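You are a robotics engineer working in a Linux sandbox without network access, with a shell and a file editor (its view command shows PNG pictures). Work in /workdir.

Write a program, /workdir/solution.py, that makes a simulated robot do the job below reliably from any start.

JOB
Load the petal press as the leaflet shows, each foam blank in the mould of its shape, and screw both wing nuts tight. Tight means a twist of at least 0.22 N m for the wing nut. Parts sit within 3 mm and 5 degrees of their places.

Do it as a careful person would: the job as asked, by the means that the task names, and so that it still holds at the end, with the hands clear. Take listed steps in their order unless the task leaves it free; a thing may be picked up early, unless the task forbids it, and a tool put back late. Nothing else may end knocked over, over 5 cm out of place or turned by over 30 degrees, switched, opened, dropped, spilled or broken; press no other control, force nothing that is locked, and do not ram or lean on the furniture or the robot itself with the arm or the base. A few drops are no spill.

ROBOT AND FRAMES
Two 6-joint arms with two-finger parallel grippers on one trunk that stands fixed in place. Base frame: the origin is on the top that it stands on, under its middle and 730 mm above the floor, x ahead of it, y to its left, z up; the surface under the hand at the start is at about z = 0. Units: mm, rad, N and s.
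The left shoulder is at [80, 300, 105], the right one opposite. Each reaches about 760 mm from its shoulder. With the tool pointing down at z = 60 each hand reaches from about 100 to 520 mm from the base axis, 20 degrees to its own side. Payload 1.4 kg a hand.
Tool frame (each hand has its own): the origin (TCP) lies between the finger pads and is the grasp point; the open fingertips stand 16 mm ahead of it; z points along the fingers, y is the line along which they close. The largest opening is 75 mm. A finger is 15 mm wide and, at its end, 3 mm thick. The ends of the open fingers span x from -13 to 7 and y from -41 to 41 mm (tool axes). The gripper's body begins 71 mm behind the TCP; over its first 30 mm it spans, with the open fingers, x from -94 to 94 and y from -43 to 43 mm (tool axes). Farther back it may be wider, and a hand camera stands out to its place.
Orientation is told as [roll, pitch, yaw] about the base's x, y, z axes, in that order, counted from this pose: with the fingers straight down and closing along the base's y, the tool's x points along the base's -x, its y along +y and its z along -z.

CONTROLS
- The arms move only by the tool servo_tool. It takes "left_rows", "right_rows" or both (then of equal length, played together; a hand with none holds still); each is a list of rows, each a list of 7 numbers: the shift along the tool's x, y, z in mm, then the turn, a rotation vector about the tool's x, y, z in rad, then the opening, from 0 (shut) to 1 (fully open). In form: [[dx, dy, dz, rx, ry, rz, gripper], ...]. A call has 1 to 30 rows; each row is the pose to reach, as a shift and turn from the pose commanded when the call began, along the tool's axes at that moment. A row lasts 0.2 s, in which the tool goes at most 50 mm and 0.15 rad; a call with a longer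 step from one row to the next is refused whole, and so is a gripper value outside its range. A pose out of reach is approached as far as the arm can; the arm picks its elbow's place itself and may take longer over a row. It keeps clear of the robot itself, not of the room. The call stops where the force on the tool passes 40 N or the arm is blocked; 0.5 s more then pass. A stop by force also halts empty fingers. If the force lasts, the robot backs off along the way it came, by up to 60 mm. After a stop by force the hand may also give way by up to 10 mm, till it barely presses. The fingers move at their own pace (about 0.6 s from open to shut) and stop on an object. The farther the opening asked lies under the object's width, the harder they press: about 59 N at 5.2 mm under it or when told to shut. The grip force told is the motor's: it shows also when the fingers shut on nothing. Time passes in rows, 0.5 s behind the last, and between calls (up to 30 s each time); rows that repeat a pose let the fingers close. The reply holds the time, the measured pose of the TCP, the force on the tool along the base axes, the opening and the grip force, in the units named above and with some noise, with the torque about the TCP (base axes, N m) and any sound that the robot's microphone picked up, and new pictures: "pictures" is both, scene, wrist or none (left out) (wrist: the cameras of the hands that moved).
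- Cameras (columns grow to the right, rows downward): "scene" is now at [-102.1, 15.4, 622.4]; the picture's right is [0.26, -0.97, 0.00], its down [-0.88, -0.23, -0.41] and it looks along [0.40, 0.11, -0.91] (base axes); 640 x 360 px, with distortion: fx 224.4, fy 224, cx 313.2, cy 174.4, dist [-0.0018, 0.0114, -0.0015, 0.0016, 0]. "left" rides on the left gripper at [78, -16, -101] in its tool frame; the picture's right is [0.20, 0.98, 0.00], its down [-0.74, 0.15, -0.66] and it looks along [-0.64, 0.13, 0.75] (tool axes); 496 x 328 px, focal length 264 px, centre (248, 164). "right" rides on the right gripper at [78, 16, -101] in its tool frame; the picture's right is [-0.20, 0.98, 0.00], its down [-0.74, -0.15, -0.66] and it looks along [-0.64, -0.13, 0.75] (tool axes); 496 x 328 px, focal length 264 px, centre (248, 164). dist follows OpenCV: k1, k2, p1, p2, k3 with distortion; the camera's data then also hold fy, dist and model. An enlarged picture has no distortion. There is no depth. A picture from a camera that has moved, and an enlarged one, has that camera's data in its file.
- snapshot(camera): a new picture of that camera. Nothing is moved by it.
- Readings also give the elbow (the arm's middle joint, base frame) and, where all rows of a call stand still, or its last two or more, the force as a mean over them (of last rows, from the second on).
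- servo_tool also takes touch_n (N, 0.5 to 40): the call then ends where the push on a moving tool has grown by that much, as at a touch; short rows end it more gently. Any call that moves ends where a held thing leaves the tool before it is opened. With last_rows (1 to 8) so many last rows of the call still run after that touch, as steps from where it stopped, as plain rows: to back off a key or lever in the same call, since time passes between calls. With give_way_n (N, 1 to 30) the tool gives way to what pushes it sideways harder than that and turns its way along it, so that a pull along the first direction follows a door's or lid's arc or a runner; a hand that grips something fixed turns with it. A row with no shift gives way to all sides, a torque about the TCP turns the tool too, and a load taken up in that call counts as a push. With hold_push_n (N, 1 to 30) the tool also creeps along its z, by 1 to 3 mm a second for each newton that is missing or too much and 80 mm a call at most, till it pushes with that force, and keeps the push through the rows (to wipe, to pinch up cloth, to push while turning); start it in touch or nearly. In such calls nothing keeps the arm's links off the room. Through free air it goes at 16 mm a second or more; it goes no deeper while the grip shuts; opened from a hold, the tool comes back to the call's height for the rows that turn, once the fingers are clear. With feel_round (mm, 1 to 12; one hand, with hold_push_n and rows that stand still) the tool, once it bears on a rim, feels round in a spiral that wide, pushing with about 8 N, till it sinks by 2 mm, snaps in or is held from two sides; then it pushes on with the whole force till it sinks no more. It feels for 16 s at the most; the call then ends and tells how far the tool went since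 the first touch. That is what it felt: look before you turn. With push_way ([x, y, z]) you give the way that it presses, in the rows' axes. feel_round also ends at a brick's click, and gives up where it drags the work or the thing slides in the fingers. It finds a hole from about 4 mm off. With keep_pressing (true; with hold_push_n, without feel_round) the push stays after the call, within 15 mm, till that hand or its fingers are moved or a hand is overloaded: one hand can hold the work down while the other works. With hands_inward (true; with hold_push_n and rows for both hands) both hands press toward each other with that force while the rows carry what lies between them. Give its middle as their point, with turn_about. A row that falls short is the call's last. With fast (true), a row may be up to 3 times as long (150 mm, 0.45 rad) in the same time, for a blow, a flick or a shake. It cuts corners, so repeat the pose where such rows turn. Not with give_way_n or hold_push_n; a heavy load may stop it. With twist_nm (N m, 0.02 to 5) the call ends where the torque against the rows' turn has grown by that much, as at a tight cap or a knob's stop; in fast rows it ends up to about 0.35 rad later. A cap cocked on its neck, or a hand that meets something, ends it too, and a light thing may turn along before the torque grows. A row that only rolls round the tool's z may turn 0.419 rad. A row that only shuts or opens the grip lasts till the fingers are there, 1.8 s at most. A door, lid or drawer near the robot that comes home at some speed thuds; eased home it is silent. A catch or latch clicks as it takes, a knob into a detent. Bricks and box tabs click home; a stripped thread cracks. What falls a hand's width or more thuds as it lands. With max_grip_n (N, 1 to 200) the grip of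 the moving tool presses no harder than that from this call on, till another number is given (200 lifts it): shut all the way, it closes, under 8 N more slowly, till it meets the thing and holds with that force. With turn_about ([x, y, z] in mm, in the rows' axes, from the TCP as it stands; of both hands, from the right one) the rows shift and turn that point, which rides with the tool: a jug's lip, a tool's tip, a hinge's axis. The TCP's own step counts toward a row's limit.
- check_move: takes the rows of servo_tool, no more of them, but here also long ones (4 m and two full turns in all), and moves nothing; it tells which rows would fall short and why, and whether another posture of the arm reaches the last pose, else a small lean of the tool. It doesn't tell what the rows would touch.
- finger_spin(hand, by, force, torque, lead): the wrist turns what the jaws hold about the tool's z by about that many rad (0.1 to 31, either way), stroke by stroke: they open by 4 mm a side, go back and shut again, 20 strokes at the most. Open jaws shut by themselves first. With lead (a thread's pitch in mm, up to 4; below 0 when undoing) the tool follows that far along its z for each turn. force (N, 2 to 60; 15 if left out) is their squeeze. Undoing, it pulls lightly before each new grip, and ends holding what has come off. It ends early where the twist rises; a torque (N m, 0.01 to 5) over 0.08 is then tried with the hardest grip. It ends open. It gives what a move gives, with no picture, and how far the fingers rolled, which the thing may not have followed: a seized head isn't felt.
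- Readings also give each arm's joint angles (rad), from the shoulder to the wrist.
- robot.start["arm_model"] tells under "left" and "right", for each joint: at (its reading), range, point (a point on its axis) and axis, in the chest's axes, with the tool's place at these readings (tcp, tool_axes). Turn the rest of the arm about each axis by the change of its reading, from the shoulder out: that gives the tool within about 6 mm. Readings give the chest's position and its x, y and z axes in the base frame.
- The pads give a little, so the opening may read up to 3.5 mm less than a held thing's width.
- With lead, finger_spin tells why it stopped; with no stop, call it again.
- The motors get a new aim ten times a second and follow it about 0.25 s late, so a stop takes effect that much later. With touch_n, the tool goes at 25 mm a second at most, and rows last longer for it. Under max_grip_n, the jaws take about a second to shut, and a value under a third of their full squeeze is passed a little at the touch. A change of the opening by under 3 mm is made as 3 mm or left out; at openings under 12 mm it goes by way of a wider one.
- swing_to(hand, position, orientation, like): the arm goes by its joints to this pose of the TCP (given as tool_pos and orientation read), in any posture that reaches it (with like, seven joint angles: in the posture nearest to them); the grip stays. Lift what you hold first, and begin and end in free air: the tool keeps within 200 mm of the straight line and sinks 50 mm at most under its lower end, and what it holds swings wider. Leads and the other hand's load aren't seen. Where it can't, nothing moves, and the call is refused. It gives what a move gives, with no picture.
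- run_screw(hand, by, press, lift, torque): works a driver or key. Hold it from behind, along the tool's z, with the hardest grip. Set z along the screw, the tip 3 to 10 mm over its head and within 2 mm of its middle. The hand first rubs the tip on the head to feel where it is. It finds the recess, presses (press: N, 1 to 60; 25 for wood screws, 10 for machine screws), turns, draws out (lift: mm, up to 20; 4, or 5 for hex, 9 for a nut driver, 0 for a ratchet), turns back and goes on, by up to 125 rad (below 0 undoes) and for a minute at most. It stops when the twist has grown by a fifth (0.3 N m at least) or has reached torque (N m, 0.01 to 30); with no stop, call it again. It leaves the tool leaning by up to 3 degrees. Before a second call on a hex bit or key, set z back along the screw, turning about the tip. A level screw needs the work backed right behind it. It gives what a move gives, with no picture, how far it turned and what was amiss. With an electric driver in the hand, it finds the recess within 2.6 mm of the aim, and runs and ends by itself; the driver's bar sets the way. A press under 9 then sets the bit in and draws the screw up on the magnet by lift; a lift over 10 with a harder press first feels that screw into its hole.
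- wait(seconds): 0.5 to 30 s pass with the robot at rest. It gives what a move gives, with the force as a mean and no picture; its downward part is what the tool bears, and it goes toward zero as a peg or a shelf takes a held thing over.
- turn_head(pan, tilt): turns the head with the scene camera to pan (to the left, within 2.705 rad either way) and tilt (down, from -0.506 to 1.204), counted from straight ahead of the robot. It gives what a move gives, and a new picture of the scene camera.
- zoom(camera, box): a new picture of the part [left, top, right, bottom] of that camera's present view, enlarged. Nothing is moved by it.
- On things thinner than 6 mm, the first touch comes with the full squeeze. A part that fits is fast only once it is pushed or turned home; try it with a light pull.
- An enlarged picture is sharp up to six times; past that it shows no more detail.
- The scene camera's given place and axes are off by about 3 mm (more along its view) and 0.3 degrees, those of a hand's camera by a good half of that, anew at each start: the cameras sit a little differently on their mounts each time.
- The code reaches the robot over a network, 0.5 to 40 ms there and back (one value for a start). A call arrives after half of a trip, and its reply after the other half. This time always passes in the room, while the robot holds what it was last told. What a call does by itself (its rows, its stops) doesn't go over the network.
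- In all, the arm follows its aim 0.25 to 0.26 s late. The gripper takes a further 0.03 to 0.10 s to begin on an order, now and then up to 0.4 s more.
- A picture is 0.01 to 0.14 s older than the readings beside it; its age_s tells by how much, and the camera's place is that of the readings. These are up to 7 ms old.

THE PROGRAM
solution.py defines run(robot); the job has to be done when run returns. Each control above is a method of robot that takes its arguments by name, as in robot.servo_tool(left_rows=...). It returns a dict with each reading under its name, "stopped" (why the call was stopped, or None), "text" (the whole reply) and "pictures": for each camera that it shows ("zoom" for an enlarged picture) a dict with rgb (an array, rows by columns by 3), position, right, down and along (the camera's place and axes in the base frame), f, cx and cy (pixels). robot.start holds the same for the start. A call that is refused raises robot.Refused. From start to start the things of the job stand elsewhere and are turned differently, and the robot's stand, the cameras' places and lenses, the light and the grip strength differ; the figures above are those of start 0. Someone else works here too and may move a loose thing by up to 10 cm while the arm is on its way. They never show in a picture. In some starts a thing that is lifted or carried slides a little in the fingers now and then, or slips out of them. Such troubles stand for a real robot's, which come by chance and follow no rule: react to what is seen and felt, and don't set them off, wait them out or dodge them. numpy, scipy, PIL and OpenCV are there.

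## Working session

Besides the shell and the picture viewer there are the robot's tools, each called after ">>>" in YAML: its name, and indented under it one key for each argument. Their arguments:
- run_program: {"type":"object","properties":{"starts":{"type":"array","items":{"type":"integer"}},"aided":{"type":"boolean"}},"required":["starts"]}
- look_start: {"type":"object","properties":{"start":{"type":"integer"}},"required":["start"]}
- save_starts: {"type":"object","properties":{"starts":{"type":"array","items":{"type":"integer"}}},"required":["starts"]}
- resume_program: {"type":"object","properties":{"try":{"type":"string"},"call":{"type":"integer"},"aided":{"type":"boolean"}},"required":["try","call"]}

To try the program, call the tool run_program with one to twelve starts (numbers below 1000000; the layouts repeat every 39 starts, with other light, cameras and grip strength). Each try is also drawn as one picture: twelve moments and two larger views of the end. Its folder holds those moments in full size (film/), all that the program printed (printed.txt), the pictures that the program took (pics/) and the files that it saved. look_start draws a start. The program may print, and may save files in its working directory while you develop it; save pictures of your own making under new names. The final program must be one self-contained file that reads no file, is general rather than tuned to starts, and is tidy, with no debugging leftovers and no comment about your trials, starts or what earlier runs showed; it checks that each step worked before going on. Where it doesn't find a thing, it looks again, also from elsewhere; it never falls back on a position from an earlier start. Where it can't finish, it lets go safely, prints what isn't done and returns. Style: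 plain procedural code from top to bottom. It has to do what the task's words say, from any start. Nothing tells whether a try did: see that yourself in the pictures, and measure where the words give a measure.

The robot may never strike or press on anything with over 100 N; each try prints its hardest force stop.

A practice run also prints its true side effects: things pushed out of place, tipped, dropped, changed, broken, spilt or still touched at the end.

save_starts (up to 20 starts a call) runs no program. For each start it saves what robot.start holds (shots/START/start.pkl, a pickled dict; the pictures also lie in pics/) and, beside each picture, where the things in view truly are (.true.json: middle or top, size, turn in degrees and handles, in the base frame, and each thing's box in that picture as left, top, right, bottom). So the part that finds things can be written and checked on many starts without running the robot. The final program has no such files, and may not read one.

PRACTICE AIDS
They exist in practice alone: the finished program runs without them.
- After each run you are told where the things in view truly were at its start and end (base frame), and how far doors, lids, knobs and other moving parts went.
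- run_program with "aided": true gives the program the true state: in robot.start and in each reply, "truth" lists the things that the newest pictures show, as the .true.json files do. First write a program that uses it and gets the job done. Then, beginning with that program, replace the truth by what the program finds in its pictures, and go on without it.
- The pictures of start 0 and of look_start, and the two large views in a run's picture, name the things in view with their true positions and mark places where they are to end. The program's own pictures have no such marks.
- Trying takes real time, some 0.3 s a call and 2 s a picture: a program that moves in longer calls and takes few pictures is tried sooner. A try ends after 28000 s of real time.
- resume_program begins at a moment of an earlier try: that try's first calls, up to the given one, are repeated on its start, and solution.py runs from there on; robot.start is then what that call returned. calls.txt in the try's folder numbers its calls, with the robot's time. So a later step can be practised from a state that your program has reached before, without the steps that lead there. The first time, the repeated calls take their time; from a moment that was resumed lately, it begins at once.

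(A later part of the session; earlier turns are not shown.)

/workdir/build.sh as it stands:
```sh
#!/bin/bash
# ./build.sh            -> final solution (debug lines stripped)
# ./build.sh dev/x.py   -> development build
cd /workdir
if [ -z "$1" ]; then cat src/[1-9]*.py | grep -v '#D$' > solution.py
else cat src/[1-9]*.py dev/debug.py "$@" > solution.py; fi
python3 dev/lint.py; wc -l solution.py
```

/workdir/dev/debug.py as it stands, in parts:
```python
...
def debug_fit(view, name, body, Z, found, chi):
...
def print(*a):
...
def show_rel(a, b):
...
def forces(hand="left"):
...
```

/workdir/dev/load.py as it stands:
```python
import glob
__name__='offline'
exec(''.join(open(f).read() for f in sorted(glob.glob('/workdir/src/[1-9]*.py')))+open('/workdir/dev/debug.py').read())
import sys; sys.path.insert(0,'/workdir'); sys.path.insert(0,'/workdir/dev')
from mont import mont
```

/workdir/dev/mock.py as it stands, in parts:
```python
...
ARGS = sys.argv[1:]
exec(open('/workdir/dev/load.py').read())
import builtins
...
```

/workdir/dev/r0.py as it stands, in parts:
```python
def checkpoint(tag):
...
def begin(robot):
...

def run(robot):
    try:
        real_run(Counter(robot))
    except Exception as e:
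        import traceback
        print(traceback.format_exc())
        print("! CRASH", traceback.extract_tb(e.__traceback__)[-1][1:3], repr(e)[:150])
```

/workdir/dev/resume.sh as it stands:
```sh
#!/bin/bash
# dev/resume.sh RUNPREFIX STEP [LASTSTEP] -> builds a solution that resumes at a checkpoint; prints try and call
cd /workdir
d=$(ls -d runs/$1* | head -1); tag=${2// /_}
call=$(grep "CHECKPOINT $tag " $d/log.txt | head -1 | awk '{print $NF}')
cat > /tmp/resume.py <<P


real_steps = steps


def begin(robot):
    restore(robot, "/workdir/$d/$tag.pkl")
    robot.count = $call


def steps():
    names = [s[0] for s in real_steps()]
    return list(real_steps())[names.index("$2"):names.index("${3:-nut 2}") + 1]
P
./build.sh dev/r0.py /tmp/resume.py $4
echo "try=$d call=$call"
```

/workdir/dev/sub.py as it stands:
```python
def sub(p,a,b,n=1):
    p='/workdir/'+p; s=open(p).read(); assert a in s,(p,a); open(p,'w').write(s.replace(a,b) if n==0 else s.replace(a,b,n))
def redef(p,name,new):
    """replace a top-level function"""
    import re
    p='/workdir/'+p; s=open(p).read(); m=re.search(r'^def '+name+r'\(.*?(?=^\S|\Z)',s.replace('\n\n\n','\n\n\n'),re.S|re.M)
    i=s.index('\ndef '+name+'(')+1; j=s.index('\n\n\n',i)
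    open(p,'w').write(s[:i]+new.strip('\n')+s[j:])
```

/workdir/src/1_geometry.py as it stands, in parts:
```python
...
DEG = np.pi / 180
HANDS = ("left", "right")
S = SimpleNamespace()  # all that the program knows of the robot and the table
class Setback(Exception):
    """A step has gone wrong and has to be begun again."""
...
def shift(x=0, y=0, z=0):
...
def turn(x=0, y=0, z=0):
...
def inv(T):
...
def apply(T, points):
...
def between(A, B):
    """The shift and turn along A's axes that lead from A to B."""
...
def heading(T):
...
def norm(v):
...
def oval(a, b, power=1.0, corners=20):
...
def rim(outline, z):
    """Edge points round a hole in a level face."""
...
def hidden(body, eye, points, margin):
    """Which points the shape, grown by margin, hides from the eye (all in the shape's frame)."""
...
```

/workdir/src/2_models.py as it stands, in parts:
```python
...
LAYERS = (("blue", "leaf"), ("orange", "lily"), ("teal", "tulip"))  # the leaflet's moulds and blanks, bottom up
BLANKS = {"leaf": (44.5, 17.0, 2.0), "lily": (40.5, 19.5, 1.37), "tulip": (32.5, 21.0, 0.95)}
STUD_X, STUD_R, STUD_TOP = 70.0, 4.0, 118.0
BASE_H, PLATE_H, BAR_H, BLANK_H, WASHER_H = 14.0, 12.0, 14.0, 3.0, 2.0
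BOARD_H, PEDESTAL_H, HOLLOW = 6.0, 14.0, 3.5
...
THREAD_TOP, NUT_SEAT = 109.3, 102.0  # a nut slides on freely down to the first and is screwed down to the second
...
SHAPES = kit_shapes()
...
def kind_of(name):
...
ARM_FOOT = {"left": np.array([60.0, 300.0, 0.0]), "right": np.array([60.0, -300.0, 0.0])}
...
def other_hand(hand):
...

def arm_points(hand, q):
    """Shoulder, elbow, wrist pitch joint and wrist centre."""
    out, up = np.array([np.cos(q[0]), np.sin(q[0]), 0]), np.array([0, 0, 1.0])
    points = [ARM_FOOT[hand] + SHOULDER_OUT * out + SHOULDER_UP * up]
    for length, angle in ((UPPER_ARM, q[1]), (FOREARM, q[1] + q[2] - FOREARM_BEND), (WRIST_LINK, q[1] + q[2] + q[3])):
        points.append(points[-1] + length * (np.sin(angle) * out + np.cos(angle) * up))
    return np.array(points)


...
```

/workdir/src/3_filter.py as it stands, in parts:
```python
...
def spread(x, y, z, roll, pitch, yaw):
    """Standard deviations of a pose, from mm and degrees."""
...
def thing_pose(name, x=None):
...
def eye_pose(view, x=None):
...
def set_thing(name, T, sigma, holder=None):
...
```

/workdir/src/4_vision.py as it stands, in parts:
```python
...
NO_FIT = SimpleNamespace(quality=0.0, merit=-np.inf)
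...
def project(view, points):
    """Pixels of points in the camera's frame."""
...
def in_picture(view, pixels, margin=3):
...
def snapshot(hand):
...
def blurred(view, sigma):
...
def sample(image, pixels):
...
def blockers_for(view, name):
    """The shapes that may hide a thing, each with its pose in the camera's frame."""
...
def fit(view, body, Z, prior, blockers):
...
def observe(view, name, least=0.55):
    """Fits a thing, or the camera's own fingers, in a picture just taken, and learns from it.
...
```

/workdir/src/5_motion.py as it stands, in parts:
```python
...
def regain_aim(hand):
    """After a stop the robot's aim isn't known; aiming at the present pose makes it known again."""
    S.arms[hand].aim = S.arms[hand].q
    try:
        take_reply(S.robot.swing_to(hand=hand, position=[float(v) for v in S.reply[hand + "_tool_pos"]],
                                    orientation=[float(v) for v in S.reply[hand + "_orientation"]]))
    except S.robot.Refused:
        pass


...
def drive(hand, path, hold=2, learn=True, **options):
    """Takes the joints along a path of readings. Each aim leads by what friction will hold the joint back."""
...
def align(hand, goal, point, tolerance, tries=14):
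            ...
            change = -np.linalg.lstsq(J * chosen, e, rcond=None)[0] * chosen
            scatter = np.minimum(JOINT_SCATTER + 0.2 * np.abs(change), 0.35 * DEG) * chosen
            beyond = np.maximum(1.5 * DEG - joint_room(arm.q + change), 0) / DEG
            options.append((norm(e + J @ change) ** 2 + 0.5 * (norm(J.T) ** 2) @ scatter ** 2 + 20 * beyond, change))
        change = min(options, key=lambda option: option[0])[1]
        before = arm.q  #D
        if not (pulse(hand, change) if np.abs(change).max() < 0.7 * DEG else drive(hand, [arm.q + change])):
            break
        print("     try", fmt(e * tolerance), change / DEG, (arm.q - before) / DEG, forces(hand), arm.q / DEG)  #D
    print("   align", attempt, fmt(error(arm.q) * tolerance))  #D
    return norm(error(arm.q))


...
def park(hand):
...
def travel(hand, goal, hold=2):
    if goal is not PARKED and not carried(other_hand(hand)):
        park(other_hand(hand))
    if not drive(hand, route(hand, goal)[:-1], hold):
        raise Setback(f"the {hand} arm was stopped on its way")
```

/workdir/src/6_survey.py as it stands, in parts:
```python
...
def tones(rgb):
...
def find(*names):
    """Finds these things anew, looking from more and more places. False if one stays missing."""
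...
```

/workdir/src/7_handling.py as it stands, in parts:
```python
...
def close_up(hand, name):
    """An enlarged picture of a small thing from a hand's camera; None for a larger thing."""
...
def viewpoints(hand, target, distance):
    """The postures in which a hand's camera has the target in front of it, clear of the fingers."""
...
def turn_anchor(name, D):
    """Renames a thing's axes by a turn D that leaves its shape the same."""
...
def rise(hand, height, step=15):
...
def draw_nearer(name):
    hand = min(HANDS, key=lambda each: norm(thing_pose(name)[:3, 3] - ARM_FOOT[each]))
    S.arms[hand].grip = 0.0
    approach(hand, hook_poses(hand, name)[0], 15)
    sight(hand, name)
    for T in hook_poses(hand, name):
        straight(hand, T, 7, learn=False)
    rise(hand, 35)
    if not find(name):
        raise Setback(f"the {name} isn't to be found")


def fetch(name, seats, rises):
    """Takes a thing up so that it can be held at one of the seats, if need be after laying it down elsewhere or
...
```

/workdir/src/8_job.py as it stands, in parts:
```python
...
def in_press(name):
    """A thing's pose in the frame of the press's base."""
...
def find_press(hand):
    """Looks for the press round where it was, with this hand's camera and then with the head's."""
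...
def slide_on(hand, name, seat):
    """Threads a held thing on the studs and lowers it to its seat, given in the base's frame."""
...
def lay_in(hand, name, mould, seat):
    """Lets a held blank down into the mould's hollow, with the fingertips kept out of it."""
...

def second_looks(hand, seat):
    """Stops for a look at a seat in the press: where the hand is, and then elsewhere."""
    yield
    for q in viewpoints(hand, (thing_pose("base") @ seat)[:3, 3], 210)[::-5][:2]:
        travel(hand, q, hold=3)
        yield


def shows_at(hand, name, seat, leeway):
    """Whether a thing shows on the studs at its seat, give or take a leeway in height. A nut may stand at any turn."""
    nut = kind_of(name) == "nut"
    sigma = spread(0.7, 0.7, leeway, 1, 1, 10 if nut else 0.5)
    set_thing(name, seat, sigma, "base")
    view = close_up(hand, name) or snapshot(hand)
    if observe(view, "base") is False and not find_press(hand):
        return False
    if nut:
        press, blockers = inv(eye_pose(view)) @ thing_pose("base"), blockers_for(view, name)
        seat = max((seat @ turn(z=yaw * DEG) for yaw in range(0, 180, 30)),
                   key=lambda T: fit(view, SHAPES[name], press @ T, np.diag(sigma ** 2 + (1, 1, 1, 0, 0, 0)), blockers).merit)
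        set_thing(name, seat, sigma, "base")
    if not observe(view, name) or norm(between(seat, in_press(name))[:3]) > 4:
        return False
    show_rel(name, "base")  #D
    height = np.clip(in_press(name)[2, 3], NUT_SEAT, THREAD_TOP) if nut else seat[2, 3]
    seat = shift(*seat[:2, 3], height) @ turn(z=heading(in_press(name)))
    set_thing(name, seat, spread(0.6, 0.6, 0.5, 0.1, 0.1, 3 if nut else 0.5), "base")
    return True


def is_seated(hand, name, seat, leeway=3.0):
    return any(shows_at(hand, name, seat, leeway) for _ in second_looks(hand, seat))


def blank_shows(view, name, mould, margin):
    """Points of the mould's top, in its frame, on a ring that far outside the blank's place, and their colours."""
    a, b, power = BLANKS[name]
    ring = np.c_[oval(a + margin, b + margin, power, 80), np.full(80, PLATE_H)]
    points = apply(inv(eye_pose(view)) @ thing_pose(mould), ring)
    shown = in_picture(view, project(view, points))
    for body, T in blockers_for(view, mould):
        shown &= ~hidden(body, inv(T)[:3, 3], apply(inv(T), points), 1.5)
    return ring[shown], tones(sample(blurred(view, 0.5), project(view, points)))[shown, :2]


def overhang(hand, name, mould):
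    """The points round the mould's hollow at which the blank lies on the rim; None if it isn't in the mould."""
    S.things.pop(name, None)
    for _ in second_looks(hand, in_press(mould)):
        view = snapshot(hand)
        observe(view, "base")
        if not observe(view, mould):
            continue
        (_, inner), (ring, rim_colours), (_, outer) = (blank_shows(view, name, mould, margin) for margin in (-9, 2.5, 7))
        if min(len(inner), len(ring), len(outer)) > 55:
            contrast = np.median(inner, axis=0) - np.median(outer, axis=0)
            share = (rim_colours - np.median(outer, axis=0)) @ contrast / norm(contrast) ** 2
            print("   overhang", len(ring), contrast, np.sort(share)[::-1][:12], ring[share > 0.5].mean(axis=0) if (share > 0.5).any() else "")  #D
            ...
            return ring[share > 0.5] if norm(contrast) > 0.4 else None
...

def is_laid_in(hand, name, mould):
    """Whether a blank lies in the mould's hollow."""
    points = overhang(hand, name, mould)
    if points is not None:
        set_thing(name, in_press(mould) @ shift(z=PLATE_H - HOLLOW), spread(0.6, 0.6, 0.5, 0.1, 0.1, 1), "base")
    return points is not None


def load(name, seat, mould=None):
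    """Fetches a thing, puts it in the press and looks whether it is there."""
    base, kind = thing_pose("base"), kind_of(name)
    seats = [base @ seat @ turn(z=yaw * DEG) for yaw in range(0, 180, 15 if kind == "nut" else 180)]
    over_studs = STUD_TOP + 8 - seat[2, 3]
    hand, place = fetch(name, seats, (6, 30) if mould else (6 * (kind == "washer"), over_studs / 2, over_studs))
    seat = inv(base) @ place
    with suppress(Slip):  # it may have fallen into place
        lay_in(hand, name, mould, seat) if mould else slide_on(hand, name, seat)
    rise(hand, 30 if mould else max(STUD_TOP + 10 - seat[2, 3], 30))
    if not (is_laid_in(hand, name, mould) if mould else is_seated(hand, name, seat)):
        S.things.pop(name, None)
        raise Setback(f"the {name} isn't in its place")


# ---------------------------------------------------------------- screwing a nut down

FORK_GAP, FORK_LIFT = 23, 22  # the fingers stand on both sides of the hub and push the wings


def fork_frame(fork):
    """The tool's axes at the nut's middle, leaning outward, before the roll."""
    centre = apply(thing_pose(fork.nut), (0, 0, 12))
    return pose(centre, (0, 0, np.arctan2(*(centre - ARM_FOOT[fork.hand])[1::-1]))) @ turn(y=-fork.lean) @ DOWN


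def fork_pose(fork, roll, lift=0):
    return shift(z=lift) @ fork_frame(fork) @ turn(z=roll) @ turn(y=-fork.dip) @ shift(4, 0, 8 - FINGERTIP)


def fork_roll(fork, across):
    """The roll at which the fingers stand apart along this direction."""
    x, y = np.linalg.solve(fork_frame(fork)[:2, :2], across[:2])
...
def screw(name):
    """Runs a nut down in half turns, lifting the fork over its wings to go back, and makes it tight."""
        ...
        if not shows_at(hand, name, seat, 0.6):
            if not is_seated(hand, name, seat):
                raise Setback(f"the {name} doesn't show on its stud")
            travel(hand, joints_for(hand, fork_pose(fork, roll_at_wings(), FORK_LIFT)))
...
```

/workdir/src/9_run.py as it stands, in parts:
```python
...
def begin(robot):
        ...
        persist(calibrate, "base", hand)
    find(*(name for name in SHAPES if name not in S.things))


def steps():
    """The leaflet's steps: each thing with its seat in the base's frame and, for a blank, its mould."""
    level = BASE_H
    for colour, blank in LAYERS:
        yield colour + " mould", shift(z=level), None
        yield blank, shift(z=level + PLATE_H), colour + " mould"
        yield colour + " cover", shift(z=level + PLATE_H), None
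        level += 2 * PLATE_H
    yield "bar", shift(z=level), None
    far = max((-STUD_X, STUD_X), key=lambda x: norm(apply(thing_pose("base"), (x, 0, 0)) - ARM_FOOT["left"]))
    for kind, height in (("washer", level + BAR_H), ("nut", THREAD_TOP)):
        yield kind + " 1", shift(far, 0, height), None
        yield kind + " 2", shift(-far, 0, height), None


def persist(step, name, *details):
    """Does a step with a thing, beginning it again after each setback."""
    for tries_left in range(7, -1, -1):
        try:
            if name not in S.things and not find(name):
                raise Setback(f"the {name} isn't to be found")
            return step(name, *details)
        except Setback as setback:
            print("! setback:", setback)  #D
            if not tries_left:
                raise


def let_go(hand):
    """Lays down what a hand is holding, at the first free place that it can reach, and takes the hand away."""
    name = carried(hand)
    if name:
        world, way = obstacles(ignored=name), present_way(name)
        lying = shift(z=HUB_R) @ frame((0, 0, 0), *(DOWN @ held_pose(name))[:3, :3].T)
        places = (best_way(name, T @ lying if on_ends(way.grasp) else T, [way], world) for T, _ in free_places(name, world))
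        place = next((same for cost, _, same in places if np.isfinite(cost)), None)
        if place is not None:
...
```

```bash
cd /workdir && cat > /tmp/ed5.py <<'E'
import sys; sys.path.insert(0,'/workdir/dev')
from sub import sub, redef
sub('src/5_motion.py','''        park(other_hand(hand))
    if not drive(hand, route''','''        park(other_hand(hand))
    regain_aim(hand)
    if not drive(hand, route''')
sub('src/5_motion.py','''"""After a stop the robot's aim isn't known; aiming at the present pose makes it known again."""''','''"""The robot's aim isn't read and is lost at a stop; aiming at the present pose makes it known."""''')
sub('src/5_motion.py','(arm.q - before) / DEG, forces(hand), arm.q / DEG)  #D','(arm.q - before) / DEG)  #D')
s=open('/workdir/src/8_job.py').read()
i=s.index('def overhang'); j=s.index('# ---------------------------------------------------------------- screwing')
s=s[:i]+'''def is_laid_in(hand, name, mould):
    """Whether a blank's colour shows in the mould's hollow and not on the rim."""
    S.things.pop(name, None)
    for _ in second_looks(hand, in_press(mould)):
        view = snapshot(hand)
        observe(view, "base")
        if not observe(view, mould):
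            continue
        inner, rim_tones, outer = (tones_round(view, name, mould, margin) for margin in (-9, 3, 7))
        if min(len(inner), len(rim_tones), len(outer)) > 55:
            contrast = np.median(inner, axis=0) - np.median(outer, axis=0)
            share = (rim_tones - np.median(outer, axis=0)) @ contrast / norm(contrast) ** 2
            print("   overhang", len(share), contrast, np.sort(share)[::-1][:8])  #D
            debug_fit(view, name, SHAPES[mould], inv(eye_pose(view)) @ thing_pose(mould), NO_FIT, 0)  #D
            if norm(contrast) > 0.4 and (share > 0.5).sum() < 5:
                set_thing(name, in_press(mould) @ shift(z=PLATE_H - HOLLOW), spread(0.6, 0.6, 0.5, 0.1, 0.1, 1), "base")
                return True
    return False


def is_in_place(hand, name, seat, mould):
    """Looks whether a thing is in its place in the press; if not, it is forgotten, to be looked for anew."""
    if is_laid_in(hand, name, mould) if mould else is_seated(hand, name, seat):
        return True
    S.things.pop(name, None)
    return False


def load(name, seat, mould):
    """Fetches a thing, puts it in the press and looks whether it is there."""
    base, kind, here = thing_pose("base"), kind_of(name), thing_pose(name)
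    if S.things[name].holder not in HANDS and norm((in_press(name) - seat)[:3, 3] * (1, 1, 0.5)) < 8:
        if is_in_place(nearer_hand(here), name, seat, mould):
            return
        set_thing(name, here, spread(3, 3, 3, 3, 3, 5))
    seats = [base @ seat @ turn(z=yaw * DEG) for yaw in range(0, 180, 15 if kind == "nut" else 180)]
    over_studs = STUD_TOP + 8 - seat[2, 3]
    hand, place = fetch(name, seats, (6, 30) if mould else (6 * (kind == "washer"), over_studs / 2, over_studs))
    seat = inv(base) @ place
    with suppress(Slip):  # it may have fallen into place
        lay_in(hand, name, mould, seat) if mould else slide_on(hand, name, seat)
    rise(hand, 30 if mould else max(STUD_TOP + 10 - seat[2, 3], 30))
    if not is_in_place(hand, name, seat, mould):
        raise Setback(f"the {name} isn't in its place")


'''+s[j:]
open('/workdir/src/8_job.py','w').write(s)
redef('src/8_job.py','blank_shows','''
def tones_round(view, name, mould, margin):
    """The tones that show on the mould's top along a ring that far outside the blank's place."""
    a, b, power = BLANKS[name]
    points = apply(inv(eye_pose(view)) @ thing_pose(mould), np.c_[oval(a + margin, b + margin, power, 80), np.full(80, PLATE_H)])
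    shown = in_picture(view, project(view, points))
    for body, T in blockers_for(view, mould):
        shown &= ~hidden(body, inv(T)[:3, 3], apply(inv(T), points), 1.5)
    return tones(sample(blurred(view, 0.5), project(view, points)))[shown, :2]
''')
sub('src/2_models.py','''def arm_points(hand, q):''','''def nearer_hand(T):
    return min(HANDS, key=lambda hand: norm(T[:3, 3] - ARM_FOOT[hand]))


def arm_points(hand, q):''')
sub('src/7_handling.py','hand = min(HANDS, key=lambda each: norm(thing_pose(name)[:3, 3] - ARM_FOOT[each]))','hand = nearer_hand(thing_pose(name))')
sub('src/8_job.py','''            if not is_seated(hand, name, seat):
''','''            if not is_in_place(hand, name, seat, None):
''')
sub('src/8_job.py','''def is_seated(hand, name, seat, leeway=3.0):
    return any(shows_at(hand, name, seat, leeway) for _ in second_looks(hand, seat))


''','')
sub('src/8_job.py','else is_seated(hand, name, seat):','else any(shows_at(hand, name, seat, 3) for _ in second_looks(hand, seat)):')
sub('src/8_job.py','''    if not observe(view, name) or norm(between(seat, in_press(name))[:3]) > 4:
        return False
    show_rel(name, "base")  #D
    height = np.clip(in_press(name)[2, 3], NUT_SEAT, THREAD_TOP) if nut else seat[2, 3]
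    seat = shift(*seat[:2, 3], height) @ turn(z=heading(in_press(name)))
''','''    if not observe(view, name):
        return False
    show_rel(name, "base")  #D
    found = in_press(name)
    seat = shift(*seat[:2, 3], np.clip(found[2, 3], NUT_SEAT, THREAD_TOP) if nut else seat[2, 3]) @ turn(z=heading(found))
''')
sub('src/8_job.py','''0.1, 0.1, 3 if nut else 0.5), "base")
    return True
''','''0.1, 0.1, 3 if nut else 0.5), "base")
    return norm((found - seat)[:3, 3]) < 3.5
''')
s=open('/workdir/src/9_run.py').read()
i=s.index('def steps'); j=s.index('def let_go'); k=s.index('def run')
s=s[:i]+'''def steps():
    """The leaflet's steps: each thing with its seat in the base's frame and, for a blank, its mould."""
    level = BASE_H
    for colour, blank in LAYERS:
        yield colour + " mould", shift(z=level), None
        yield blank, shift(z=level + PLATE_H), colour + " mould"
        yield colour + " cover", shift(z=level + PLATE_H), None
        level += 2 * PLATE_H
    yield "bar", shift(z=level), None
    far = max((-STUD_X, STUD_X), key=lambda x: norm(apply(thing_pose("base"), (x, 0, 0)) - ARM_FOOT["left"]))
    for kind, height in (("washer", level + BAR_H), ("nut", THREAD_TOP)):
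        yield kind + " 1", shift(far, 0, height), None
        yield kind + " 2", shift(-far, 0, height), None


def do_step(name, seat, mould):
    if S.things[name].holder != "base":
        load(name, seat, mould)
    if kind_of(name) == "nut":
        screw(name)


def persist(step, name, *details):
    """Does a step with a thing, beginning it again after each setback."""
    for tries_left in range(9, -1, -1):
        try:
            if name not in S.things and not find(name):
                raise Setback(f"the {name} isn't to be found")
            return step(name, *details)
        except Setback as setback:
            print("! setback:", setback)  #D
            if not tries_left:
                raise


'''+s[j:k]+'''def run(robot):
    undone = [name for name in SHAPES if name != "base"]
    try:
        begin(robot)
        for name, seat, mould in steps():
            checkpoint(name.replace(" ", "_"))  #D
            print("STEP", name)  #D
            persist(do_step, name, seat, mould)
            undone.remove(name)
        persist(screw, "nut 1")  # tightening the second nut may have eased the first
    except (Setback, robot.Refused) as trouble:
        print("Giving up:", trouble)
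    for hand in HANDS:
        try:
            let_go(hand)
        except (Setback, robot.Refused) as trouble:
            print(f"The {hand} hand may not be clear:", trouble)
    if undone:
        print("Not done: not in place or not tight are the", ", ".join(undone))
    else:
        print("The press is loaded and both wing nuts are tight.")
'''
open('/workdir/src/9_run.py','w').write(s)
E
python3 /tmp/ed5.py; ./build.sh dev/r0.py
```

```text
2113 solution.py
```

```bash
cd /workdir && cat > /tmp/ed6.py <<'E'
import sys; sys.path.insert(0,'/workdir/dev')
from sub import sub, redef
redef('src/8_job.py','shows_at','''
def shows_at(hand, name, seat, leeway):
    """Whether a thing shows on the studs at its seat, give or take a leeway in height; a nut may stand at any turn.
    If not, the thing is forgotten."""
    nut = kind_of(name) == "nut"
    sigma = spread(0.7, 0.7, leeway, 1, 1, 10 if nut else 0.5)
    set_thing(name, seat, sigma, "base")
    view = close_up(hand, name) or snapshot(hand)
    press_seen = observe(view, "base")
    if nut:
        press, blockers = inv(eye_pose(view)) @ thing_pose("base"), blockers_for(view, name)
        seat = max((seat @ turn(z=yaw * DEG) for yaw in range(0, 180, 30)),
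                   key=lambda T: fit(view, SHAPES[name], press @ T, np.diag(sigma ** 2 + (1, 1, 1, 0, 0, 0)), blockers).merit)
        set_thing(name, seat, sigma, "base")
    seen, found = observe(view, name), in_press(name)
    show_rel(name, "base")  #D
    seat = shift(*seat[:2, 3], np.clip(found[2, 3], NUT_SEAT, THREAD_TOP) if nut else seat[2, 3]) @ turn(z=heading(found))
    if seen and norm((found - seat)[:3, 3]) < 3.5:
        set_thing(name, seat, spread(0.6, 0.6, 0.5, 0.1, 0.1, 3 if nut else 0.5), "base")
        return True
    del S.things[name]
    if press_seen is False:
        find_press(hand)
    return False
''')
redef('src/8_job.py','is_in_place','''
def is_in_place(hand, name, seat, mould=None):
    """Looks whether a thing is in its place in the press: from where the hand is, and then from elsewhere."""
    def shows():
        return shows_in(hand, name, mould) if mould else shows_at(hand, name, seat, 3)

    if shows():
        return True
    for q in viewpoints(hand, (thing_pose("base") @ seat)[:3, 3], 210)[::-5][:2]:
        travel(hand, q, hold=3)
        if shows():
            return True
    return False
''')
redef('src/8_job.py','is_laid_in','''
def shows_in(hand, name, mould):
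    """Whether a blank's colour shows in the mould's hollow and not on its rim. If not, the blank is forgotten."""
    S.things.pop(name, None)
    view = snapshot(hand)
    if observe(view, "base") is False:
        find_press(hand)
    elif observe(view, mould):
        inner, rim_tones, outer = (tones_round(view, name, mould, margin) for margin in (-9, 3, 7))
        if min(len(inner), len(rim_tones), len(outer)) > 55:
            contrast = np.median(inner, axis=0) - np.median(outer, axis=0)
            share = (rim_tones - np.median(outer, axis=0)) @ contrast / norm(contrast) ** 2
            print("   overhang", len(share), contrast, np.sort(share)[::-1][:8])  #D
            debug_fit(view, name, SHAPES[mould], inv(eye_pose(view)) @ thing_pose(mould), NO_FIT, 0)  #D
            if norm(contrast) > 0.4 and (share > 0.5).sum() < 5:
                set_thing(name, in_press(mould) @ shift(z=PLATE_H - HOLLOW), spread(0.6, 0.6, 0.5, 0.1, 0.1, 1), "base")
    return name in S.things
''')
s=open('/workdir/src/8_job.py').read()
i=s.index('def second_looks'); j=s.index('def shows_at')
s=s[:i]+s[j:]
open('/workdir/src/8_job.py','w').write(s)
sub('src/8_job.py','is_in_place(hand, name, seat, None)','is_in_place(hand, name, seat)')
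sub('src/9_run.py','''    far = max((-STUD_X, STUD_X), key=lambda x: norm(apply(thing_pose("base"), (x, 0, 0)) - ARM_FOOT["left"]))
    for kind, height in (("washer", level + BAR_H), ("nut", THREAD_TOP)):
        yield kind + " 1", shift(far, 0, height), None
        yield kind + " 2", shift(-far, 0, height), None
''','''    for kind, height in (("washer", level + BAR_H), ("nut", THREAD_TOP)):
        yield kind + " 1", shift(STUD_X, 0, height), None
        yield kind + " 2", shift(-STUD_X, 0, height), None
    yield "nut 1", shift(STUD_X, 0, NUT_SEAT), None  # tightening the second nut may have eased the first
''')
sub('src/9_run.py','''    find(*(name for name in SHAPES if name not in S.things))
''','''    if apply(inv(thing_pose("base")), ARM_FOOT[nearer_hand(thing_pose("base"))])[0] > 0:  # the far stud comes first
        turn_anchor("base", turn(z=np.pi))
    find(*(name for name in SHAPES if name not in S.things))
''')
s=open('/workdir/src/9_run.py').read()
k=s.index('def run')
s=s[:k]+'''def run(robot):
    undone = list(steps())
    try:
        begin(robot)
        while undone:
            checkpoint(undone[0][0].replace(" ", "_") + "_again" * (len(undone) == 1))  #D
            print("STEP", undone[0][0])  #D
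            persist(do_step, *undone[0])
            del undone[0]
    except (Setback, robot.Refused) as trouble:
        print("Giving up:", trouble)
    for hand in HANDS:
        try:
            let_go(hand)
        except (Setback, robot.Refused) as trouble:
            print(f"The {hand} hand may not be clear:", trouble)
    if undone:
        print("Not done (not in place, or not tight):", ", ".join(dict.fromkeys(name for name, _, _ in undone)))
    else:
        print("The press is loaded and both wing nuts are tight.")
'''
open('/workdir/src/9_run.py','w').write(s)
E
python3 /tmp/ed6.py; python3 - <<'E'
p='/workdir/dev/resume.sh'; s=open(p).read()
s=s.replace('''names.index("${3:-nut 2}") + 1]''','''names.index("$3") + 1 if "$3" else None]''')
s=s.replace('''checkpoint(undone''','''checkpoint(undone''')
open(p,'w').write(s)
E
sed -i 's/"_again" \* (len(undone) == 1))/"_again" * (undone[0][1][2, 3] == NUT_SEAT))/' src/9_run.py; ./build.sh dev/r0.py
```

```text
2113 solution.py
```

>>> run_program:
  starts: [39,40,42,44,45,46]
  aided: true

```text
start 39: the program ran to its end; ended at 97 s after 62 calls; force stops 0; side effects: none; picture: runs/047_start39/film.png
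truly, at the start (base frame, mm): press base middle [314.0, 95.0, 59.0], turned 49.0 degrees; petal mould middle [346.0, 477.0, 12.0], turned 58.0 degrees; leaf blank middle [360.0, 294.0, 16.0], turned -92.0 degrees; mould cover middle [495.0, -353.0, 12.0], turned -76.0 degrees; petal mould middle [510.0, 461.0, 12.0], turned -139.0 degrees; lily blank middle [465.0, 290.0, 16.0], turned -92.0 degrees; mould cover middle [392.0, -235.0, 12.0], turned 88.0 degrees; petal mould middle [211.0, 538.0, 12.0], turned 86.0 degrees; tulip blank middle [255.0, 298.0, 16.0], turned -92.0 degrees; mould cover middle [212.0, -353.0, 11.0], turned 104.0 degrees; clamp bar middle [484.0, -31.0, 12.0], turned -79.0 degrees; washer middle [315.0, -65.0, 15.0], turned 90.0 degrees; washer middle [315.0, -127.0, 15.0], turned 90.0 degrees; wing nut middle [102.0, -32.0, 9.0], turned -149.0 degrees; wing nut middle [325.0, -206.0, 15.0], turned -149.0 degrees; parts board middle [364.0, 394.0, 7.0], turned -92.0 degrees
truly, at the end (base frame, mm): press base middle [314.0, 95.0, 59.0], turned 49.0 degrees; petal mould middle [346.0, 477.0, 12.0], turned 58.0 degrees; leaf blank middle [360.0, 294.0, 16.0], turned -92.0 degrees; mould cover middle [495.0, -353.0, 12.0], turned -76.0 degrees; petal mould middle [510.0, 461.0, 12.0], turned -139.0 degrees; lily blank middle [465.0, 290.0, 16.0], turned -92.0 degrees; mould cover middle [392.0, -235.0, 12.0], turned 88.0 degrees; petal mould middle [211.0, 538.0, 12.0], turned 86.0 degrees; tulip blank middle [255.0, 298.0, 16.0], turned -92.0 degrees; mould cover middle [212.0, -353.0, 11.0], turned 104.0 degrees; clamp bar middle [484.0, -31.0, 12.0], turned -79.0 degrees; washer middle [315.0, -65.0, 15.0], turned 90.0 degrees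; washer middle [315.0, -127.0, 15.0], turned 90.0 degrees; wing nut middle [102.0, -32.0, 9.0], turned -149.0 degrees; wing nut middle [325.0, -206.0, 15.0], turned -149.0 degrees; parts board middle [364.0, 394.0, 7.0], turned -92.0 degrees
! CRASH (1921, 'run') TypeError("can't multiply sequence by non-int of type 'numpy.bool'")

start 40: the program ran to its end; ended at 95 s after 64 calls; force stops 0; side effects: none; picture: runs/047_start40/film.png
truly, at the start (base frame, mm): press base middle [302.0, -7.0, 59.0], turned -80.0 degrees; petal mould middle [385.0, 331.0, 12.0], turned 95.0 degrees; leaf blank middle [375.0, 185.0, 16.0], turned -90.0 degrees; mould cover middle [455.0, -445.0, 12.0], turned 108.0 degrees; petal mould middle [536.0, 380.0, 12.0], turned -69.0 degrees; lily blank middle [480.0, 185.0, 16.0], turned -90.0 degrees; mould cover middle [412.0, -248.0, 12.0], turned 93.0 degrees; petal mould middle [205.0, 355.0, 11.0], turned 130.0 degrees; tulip blank middle [270.0, 185.0, 16.0], turned -90.0 degrees; mould cover middle [181.0, -419.0, 10.0], turned -67.0 degrees; clamp bar middle [425.0, -40.0, 7.0], turned -87.0 degrees; washer middle [286.0, -181.0, 15.0], turned 94.0 degrees; washer middle [290.0, -243.0, 15.0], turned 94.0 degrees; wing nut middle [141.0, -141.0, 9.0], turned -57.0 degrees; wing nut middle [288.0, -415.0, 15.0], turned -166.0 degrees; parts board middle [375.0, 285.0, 7.0], turned -90.0 degrees
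truly, at the end (base frame, mm): press base middle [302.0, -7.0, 59.0], turned -80.0 degrees; petal mould middle [385.0, 331.0, 12.0], turned 95.0 degrees; leaf blank middle [375.0, 185.0, 16.0], turned -90.0 degrees; petal mould middle [536.0, 380.0, 12.0], turned -69.0 degrees; lily blank middle [480.0, 185.0, 16.0], turned -90.0 degrees; mould cover middle [412.0, -248.0, 12.0], turned 93.0 degrees; petal mould middle [205.0, 355.0, 11.0], turned 130.0 degrees; tulip blank middle [270.0, 185.0, 16.0], turned -90.0 degrees; mould cover middle [181.0, -419.0, 10.0], turned -67.0 degrees; clamp bar middle [425.0, -40.0, 7.0], turned -87.0 degrees; washer middle [286.0, -181.0, 15.0], turned 94.0 degrees; washer middle [290.0, -243.0, 15.0], turned 94.0 degrees; wing nut middle [141.0, -141.0, 9.0], turned -57.0 degrees; wing nut middle [288.0, -415.0, 15.0], turned -166.0 degrees; parts board middle [375.0, 285.0, 7.0], turned -90.0 degrees; parts board middle [355.0, -307.0, 7.0], turned -86.0 degrees
! CRASH (1921, 'run') TypeError("can't multiply sequence by non-int of type 'numpy.bool'")

start 42: the program ran to its end; ended at 96 s after 63 calls; force stops 0; side effects: none; picture: runs/047_start42/film.png
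truly, at the start (base frame, mm): press base middle [299.0, 285.0, 59.0], turned 10.0 degrees; petal mould middle [359.0, 590.0, 12.0], turned -91.0 degrees; leaf blank middle [356.0, 428.0, 16.0], turned -91.0 degrees; mould cover middle [541.0, -157.0, 11.0], turned 107.0 degrees; petal mould middle [484.0, 668.0, 12.0], turned 137.0 degrees; lily blank middle [461.0, 426.0, 16.0], turned -91.0 degrees; mould cover middle [362.0, -141.0, 12.0], turned -105.0 degrees; petal mould middle [221.0, 621.0, 12.0], turned 122.0 degrees; mould cover middle [270.0, -107.0, 12.0], turned -90.0 degrees; clamp bar middle [408.0, 73.0, 13.0], turned 58.0 degrees; washer middle [315.0, 85.0, 15.0], turned 90.0 degrees; washer middle [315.0, 23.0, 15.0], turned 90.0 degrees; wing nut middle [117.0, 52.0, 9.0], turned 34.0 degrees; wing nut middle [251.0, 63.0, 15.0], turned -6.0 degrees; leaflet middle [644.0, 266.0, 133.0], turned -90.0 degrees; parts board middle [358.0, 528.0, 7.0], turned -91.0 degrees
truly, at the end (base frame, mm): press base middle [299.0, 285.0, 59.0], turned 10.0 degrees; petal mould middle [359.0, 590.0, 12.0], turned -91.0 degrees; leaf blank middle [356.0, 428.0, 16.0], turned -91.0 degrees; mould cover middle [541.0, -157.0, 11.0], turned 107.0 degrees; petal mould middle [484.0, 668.0, 12.0], turned 137.0 degrees; lily blank middle [461.0, 426.0, 16.0], turned -91.0 degrees; mould cover middle [362.0, -141.0, 12.0], turned -105.0 degrees; petal mould middle [221.0, 621.0, 12.0], turned 122.0 degrees; tulip blank middle [251.0, 430.0, 16.0], turned -91.0 degrees; mould cover middle [270.0, -107.0, 12.0], turned -90.0 degrees; clamp bar middle [408.0, 73.0, 13.0], turned 58.0 degrees; washer middle [315.0, 85.0, 15.0], turned 90.0 degrees; washer middle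 [315.0, 23.0, 15.0], turned 90.0 degrees; wing nut middle [117.0, 52.0, 9.0], turned 34.0 degrees; wing nut middle [251.0, 63.0, 15.0], turned -6.0 degrees; parts board middle [375.0, -45.0, 7.0], turned -90.0 degrees
! CRASH (1921, 'run') TypeError("can't multiply sequence by non-int of type 'numpy.bool'")

start 44: the program ran to its end; ended at 92 s after 63 calls; force stops 0; side effects: none; picture: runs/047_start44/film.png
truly, at the start (base frame, mm): press base middle [402.0, 188.0, 59.0], turned 120.0 degrees; petal mould middle [364.0, 551.0, 12.0], turned -93.0 degrees; leaf blank middle [354.0, 389.0, 16.0], turned -93.0 degrees; mould cover middle [526.0, -174.0, 12.0], turned -169.0 degrees; petal mould middle [508.0, 588.0, 12.0], turned -68.0 degrees; lily blank middle [459.0, 383.0, 16.0], turned -93.0 degrees; mould cover middle [353.0, -195.0, 12.0], turned 57.0 degrees; petal mould middle [208.0, 572.0, 12.0], turned -93.0 degrees; tulip blank middle [250.0, 395.0, 16.0], turned -93.0 degrees; mould cover middle [202.0, -201.0, 11.0], turned -101.0 degrees; clamp bar middle [440.0, 5.0, 13.0], turned 0.0 degrees; washer middle [315.0, 35.0, 15.0], turned 90.0 degrees; washer middle [315.0, -27.0, 15.0], turned 90.0 degrees; wing nut middle [142.0, 45.0, 9.0], turned 57.0 degrees; wing nut middle [91.0, -64.0, 9.0], turned 168.0 degrees; parts board middle [360.0, 489.0, 7.0], turned -93.0 degrees
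truly, at the end (base frame, mm): press base middle [402.0, 188.0, 59.0], turned 120.0 degrees; petal mould middle [364.0, 551.0, 12.0], turned -93.0 degrees; leaf blank middle [354.0, 389.0, 16.0], turned -93.0 degrees; mould cover middle [526.0, -174.0, 12.0], turned -169.0 degrees; petal mould middle [508.0, 588.0, 12.0], turned -68.0 degrees; lily blank middle [459.0, 383.0, 16.0], turned -93.0 degrees; petal mould middle [208.0, 572.0, 12.0], turned -93.0 degrees; tulip blank middle [250.0, 395.0, 16.0], turned -93.0 degrees; mould cover middle [202.0, -201.0, 11.0], turned -101.0 degrees; clamp bar middle [440.0, 5.0, 13.0], turned 0.0 degrees; washer middle [315.0, 35.0, 15.0], turned 90.0 degrees; washer middle [315.0, -27.0, 15.0], turned 90.0 degrees; wing nut middle [142.0, 45.0, 9.0], turned 57.0 degrees; wing nut middle [91.0, -64.0, 9.0], turned 168.0 degrees; parts board middle [375.0, -95.0, 7.0], turned -90.0 degrees; leaflet middle [643.0, 195.0, 133.0], turned -90.0 degrees
! CRASH (1921, 'run') TypeError("can't multiply sequence by non-int of type 'numpy.bool'")

start 45: the program ran to its end; ended at 90 s after 61 calls; force stops 0; side effects: none; picture: runs/047_start45/film.png
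truly, at the start (base frame, mm): press base middle [317.0, 214.0, 59.0], turned 173.0 degrees; petal mould middle [359.0, 550.0, 12.0], turned -99.0 degrees; leaf blank middle [375.0, 385.0, 16.0], turned -90.0 degrees; mould cover middle [506.0, -212.0, 12.0], turned -96.0 degrees; petal mould middle [544.0, 520.0, 11.0], turned -3.0 degrees; lily blank middle [480.0, 385.0, 16.0], turned -90.0 degrees; mould cover middle [364.0, -141.0, 12.0], turned 105.0 degrees; petal mould middle [205.0, 590.0, 11.0], turned -146.0 degrees; tulip blank middle [270.0, 385.0, 16.0], turned -90.0 degrees; mould cover middle [198.0, -51.0, 11.0], turned -159.0 degrees; clamp bar middle [437.0, 99.0, 7.0], turned -1.0 degrees; washer middle [315.0, 35.0, 15.0], turned 90.0 degrees; washer middle [315.0, -27.0, 15.0], turned 90.0 degrees; wing nut middle [59.0, -96.0, 9.0], turned -56.0 degrees; wing nut middle [240.0, 72.0, 8.0], turned 111.0 degrees; parts board middle [375.0, 485.0, 7.0], turned -90.0 degrees
truly, at the end (base frame, mm): press base middle [317.0, 214.0, 59.0], turned 173.0 degrees; petal mould middle [359.0, 550.0, 12.0], turned -99.0 degrees; leaf blank middle [375.0, 385.0, 16.0], turned -90.0 degrees; mould cover middle [506.0, -212.0, 12.0], turned -96.0 degrees; petal mould middle [544.0, 520.0, 11.0], turned -3.0 degrees; lily blank middle [480.0, 385.0, 16.0], turned -90.0 degrees; mould cover middle [364.0, -141.0, 12.0], turned 105.0 degrees; petal mould middle [205.0, 590.0, 11.0], turned -146.0 degrees; tulip blank middle [270.0, 385.0, 16.0], turned -90.0 degrees; mould cover middle [198.0, -51.0, 11.0], turned -159.0 degrees; clamp bar middle [437.0, 99.0, 7.0], turned -1.0 degrees; washer middle [315.0, 35.0, 15.0], turned 90.0 degrees; washer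 middle [315.0, -27.0, 15.0], turned 90.0 degrees; wing nut middle [59.0, -96.0, 9.0], turned -56.0 degrees; wing nut middle [240.0, 72.0, 8.0], turned 111.0 degrees; parts board middle [375.0, -95.0, 7.0], turned -90.0 degrees
! CRASH (1921, 'run') TypeError("can't multiply sequence by non-int of type 'numpy.bool'")

start 46: the program ran to its end; ended at 96 s after 64 calls; force stops 0; side effects: none; picture: runs/047_start46/film.png
truly, at the start (base frame, mm): press base middle [400.0, 187.0, 59.0], turned 106.0 degrees; petal mould middle [362.0, 647.0, 12.0], turned -120.0 degrees; leaf blank middle [375.0, 385.0, 16.0], turned -90.0 degrees; mould cover middle [491.0, -184.0, 12.0], turned -79.0 degrees; petal mould middle [539.0, 504.0, 12.0], turned -178.0 degrees; lily blank middle [480.0, 385.0, 16.0], turned -90.0 degrees; mould cover middle [370.0, -142.0, 12.0], turned 83.0 degrees; petal mould middle [208.0, 518.0, 12.0], turned 59.0 degrees; tulip blank middle [270.0, 385.0, 16.0], turned -90.0 degrees; mould cover middle [232.0, -146.0, 12.0], turned 33.0 degrees; clamp bar middle [440.0, 5.0, 13.0], turned 0.0 degrees; washer middle [315.0, 35.0, 15.0], turned 90.0 degrees; washer middle [315.0, -27.0, 15.0], turned 90.0 degrees; wing nut middle [160.0, 34.0, 9.0], turned -135.0 degrees; wing nut middle [232.0, -44.0, 15.0], turned -36.0 degrees; parts board middle [375.0, 485.0, 7.0], turned -90.0 degrees
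truly, at the end (base frame, mm): press base middle [400.0, 187.0, 59.0], turned 106.0 degrees; petal mould middle [362.0, 647.0, 12.0], turned -120.0 degrees; leaf blank middle [375.0, 385.0, 16.0], turned -90.0 degrees; petal mould middle [539.0, 504.0, 12.0], turned -178.0 degrees; lily blank middle [480.0, 385.0, 16.0], turned -90.0 degrees; mould cover middle [370.0, -142.0, 12.0], turned 83.0 degrees; petal mould middle [208.0, 518.0, 12.0], turned 59.0 degrees; tulip blank middle [270.0, 385.0, 16.0], turned -90.0 degrees; mould cover middle [232.0, -146.0, 12.0], turned 33.0 degrees; clamp bar middle [440.0, 5.0, 13.0], turned 0.0 degrees; washer middle [315.0, 35.0, 15.0], turned 90.0 degrees; washer middle [315.0, -27.0, 15.0], turned 90.0 degrees; wing nut middle [160.0, 34.0, 9.0], turned -135.0 degrees; wing nut middle [232.0, -44.0, 15.0], turned -36.0 degrees; parts board middle [375.0, -95.0, 7.0], turned -90.0 degrees; leaflet middle [648.0, 159.0, 133.0], turned -89.0 degrees
! CRASH (1921, 'run') TypeError("can't multiply sequence by non-int of type 'numpy.bool'")
```

```bash
cd /workdir && sed -i 's/"_again" \* (undone\[0\]\[1\]\[2, 3\] == NUT_SEAT))/"_again" * int(undone[0][1][2, 3] == NUT_SEAT))/' src/9_run.py && ./build.sh dev/r0.py && cat dev/mock.py
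```

```text
2113 solution.py
"""Kinematic mock: python3 dev/mock.py 0,1,2 [seed]  -- runs the planner on known layouts."""
import sys, json, time as _t
ARGS = sys.argv[1:]
exec(open('/workdir/dev/load.py').read())
import builtins
LINES = []
def print(*a): LINES.append(' '.join(str(x) for x in a))
FRICTION[:] = 0; BACKLASH[:] = 0; SAG[:] = 0

def layout(n):
    L = {}
    for f in glob.glob(f'/workdir/shots/{n}/pics/*.true.json'):
        for t in json.load(open(f))['things']: L[(t['name'], tuple(t['centre']))] = t
    L = list(L.values())
    get = lambda name: [t for t in L if t['name'] == name]
    leaf, lily = get('leaf blank')[0], get('lily blank')[0]
    if not get('tulip blank'):
        L.append(dict(leaf, name='tulip blank', centre=list(2 * np.array(leaf['centre']) - lily['centre'])))
    boards = get('parts board')
    if not any(b['centre'][1] > 250 for b in boards):
        boards.append(dict(centre=list(apply(pose(leaf['centre'], (0, 0, leaf['yaw'] * DEG)), (-100, 0, 0))), yaw=leaf['yaw']))
    if not any(b['centre'][1] < 250 for b in boards):
        w = np.mean([t['centre'] for t in get('washer')], axis=0)
        boards.append(dict(centre=list(w + (60, -99, 0)), yaw=-90))
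    return L, boards

def setup(n, seed=None):
    L, boards = layout(n)
    S.arms = {h: SimpleNamespace(q=PARKED.copy(), aim=PARKED.copy(), grip=1.0, opening=75.0, lag={-1: np.zeros(6), 1: np.zeros(6)}, boost=np.zeros(6), slack=np.zeros(6), holding=0.0) for h in HANDS}; S.mishaps = []
    S.pedestals = {}; S.fixtures = [(MAST, pose())] + [(PILLAR, pose(f)) for f in ARM_FOOT.values()]
    start_filter(); DBG.all_truth = L; truth_things(None)
    for name, t in DBG.named.items():
        if name.startswith('nut'):
            S.things[name].anchor = pose(t['centre'], (0, 0, t['yaw'] * DEG)) @ shift(z=-0.5) @ turn(x=np.pi / 2) @ shift(z=-11) @ turn(z=np.pi / 2)
    if seed is not None:
        rng = np.random.default_rng(seed * 100 + n)
        for h in HANDS: S.x[S.slot[h + ' zeros']] = rng.normal(size=6) * np.array([0.5, 0.5, 0.5, 3, 1.5, 2]) * DEG; S.x[S.slot[h + ' foot']] = rng.normal(size=3) * (8, 4, 3)
    S.fixtures.append((LEAFLET, pose((526, thing_pose('base')[1, 3] - 20, 0))))
    S.ground = np.zeros(GRID.shape[:2])
    for b in boards:
        p = apply(inv(pose(b['centre'], (0, 0, b['yaw'] * DEG))), GRID)
        S.ground[(np.abs(p[..., 0]) < 155) & (np.abs(p[..., 1]) < 160)] = 6
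    S.ground[norm(GRID[..., :2]) < 62] = np.nan
    for f in ARM_FOOT.values(): S.ground[(np.abs(GRID[..., 0] - f[0]) < 45) & (np.abs(GRID[..., 1] - f[1]) < 105)] = np.nan
    for name in S.things:
        near = outside(SHAPES[name], apply(inv(thing_pose(name)), GRID.reshape(-1, 3))) < 6
        S.ground[near.reshape(S.ground.shape)] = np.nan
        if kind_of(name) in ("blank", "washer"):
            S.pedestals[name] = (shape([prism(0.6 * SHAPES[name].solids[0].corners[:, :2], -PEDESTAL_H, 0, 6)]), thing_pose(name))
    S.reply = {h + '_gripper_force': 0 for h in HANDS}

def send(hand, aims, **o):
    arm = S.arms[hand]
    if (np.array(aims) < JOINT_LOW - 0.003).any() or (np.array(aims) > JOINT_HIGH + 0.003).any(): print('   LIMIT', hand, sys._getframe(3).f_code.co_name, np.array(aims)[-1] / DEG)
    arm.q = arm.aim = np.clip(aims[-1], JOINT_LOW, JOINT_HIGH)
    if arm.grip or sys._getframe(2).f_code.co_name != 'take' and not carried(hand): arm.opening = arm.grip * 75
    elif not carried(hand): arm.opening = HUB_H if abs(sys._getframe(2).f_locals['grasp'][2, 1]) > 0.7 else grip_width(CUR[0]) * (0.8 if CUR[0] in BLANKS else 1)
    return True
def pulse(hand, change): return send(hand, [S.arms[hand].q + change])
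def observe(*a, **k): return True
def snapshot(*a): return None
def zoom(*a): return None
def find(name):
    hand = min(HANDS, key=lambda each: norm(thing_pose(name)[:3, 3] - ARM_FOOT[each])); T = thing_pose(name)
    s = min((-1, 1), key=lambda s: norm(apply(T, (50 * s, 0, 0)) - ARM_FOOT[hand]))
    side = np.sign(apply(inv(T), ARM_FOOT[hand])[1])
    S.things[name].anchor = T @ shift(-45 * s) @ turn(z=s * side * 22 * DEG) @ shift(45 * s); print('   LIMIT drawn'); park(hand)
    return True
def is_seated(hand, name, seat): set_thing(name, seat, spread(1, 1, 1, 1, 1, 1), "base"); return True
def is_laid_in(hand, name, mould): set_thing(name, in_press(mould) @ shift(z=8.5), spread(1, 1, 1, 1, 1, 1), "base"); return True
def screw(name): plan_fork(name); return True
CUR = [None]
def mock_run(n, seed=None):
    setup(n, seed); LINES.clear(); out = []
    for name, seat, mould in steps():
        CUR[0] = name; t0 = _t.process_time(); first = len(LINES); note = ''
        try:
            load(name, seat, mould)
            if kind_of(name) == 'nut': screw(name)
        except Setback as e:
            note = ' FAIL ' + str(e); set_thing(name, seat, spread(1, 1, 1, 1, 1, 1), 'base')
        ls = LINES[first:]
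        plans = [l.split('ways from')[1].replace(' direct', '').replace(' relay', '') for l in ls if l.startswith('   plan')]
        cost = max([min(float(v) for v in p.split(',')[1:]) for p in plans] or [0])
        margins = [float(l.split('margin=')[1].split()[0]) for l in ls if 'margin=' in l]
        least = min([float(l.split('least')[1].split()[0]) for l in ls if 'margin=' in l] or [30])
        bad = [l.strip() for l in ls if 'LIMIT' in l]
        dt = _t.process_time() - t0
        if note or cost > 22 or least < 3 or min(margins or [0]) < -6 or bad or dt > 25 or VERBOSE:
            out.append(f"  {name}:{';'.join(plans)} m={min(margins or [0]):.0f} least={least:.0f} {dt:.0f}s {bad[:1] or ''}{note}")
    return out
VERBOSE = 'v' in ARGS
if ARGS and ARGS[0][0].isdigit():
    for n in map(int, ARGS[0].split(',')):
        out = mock_run(n, int(ARGS[1]) if len(ARGS) > 1 and ARGS[1].isdigit() else None)
        builtins.print(f'layout {n}' + '\n'.join([''] + out), flush=True)
        if 'log' in ARGS: builtins.print('\n'.join(LINES))
```

```bash
cd /workdir && python3 - <<'E'
p='dev/mock.py'; s=open(p).read()
i=s.index('def is_seated'); j=s.index('def screw')
s=s[:i]+'''def is_in_place(hand, name, seat, mould=None): set_thing(name, in_press(mould) @ shift(z=8.5) if mould else seat, spread(1, 1, 1, 1, 1, 1), "base"); return True
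def regain_aim(hand): pass
'''+s[j:]
s=s.replace('''            load(name, seat, mould)
            if kind_of(name) == 'nut': screw(name)
''','''            do_step(name, seat, mould)
''')
open(p,'w').write(s)
E
time python3 dev/mock.py 0; ./build.sh dev/r0.py
```

```text
layout 0
  nut 1: 0.7, inf, inf; 0.7, inf, inf; 0.7, 0.7, inf m=-1 least=9 11s 
  nut 2: 0.7, inf, inf; 0.7, inf, inf; 0.7, 0.7, inf m=-1 least=14 7s 
2113 solution.py
real	0m30.705s
user	0m35.837s
sys	0m0.280s
```

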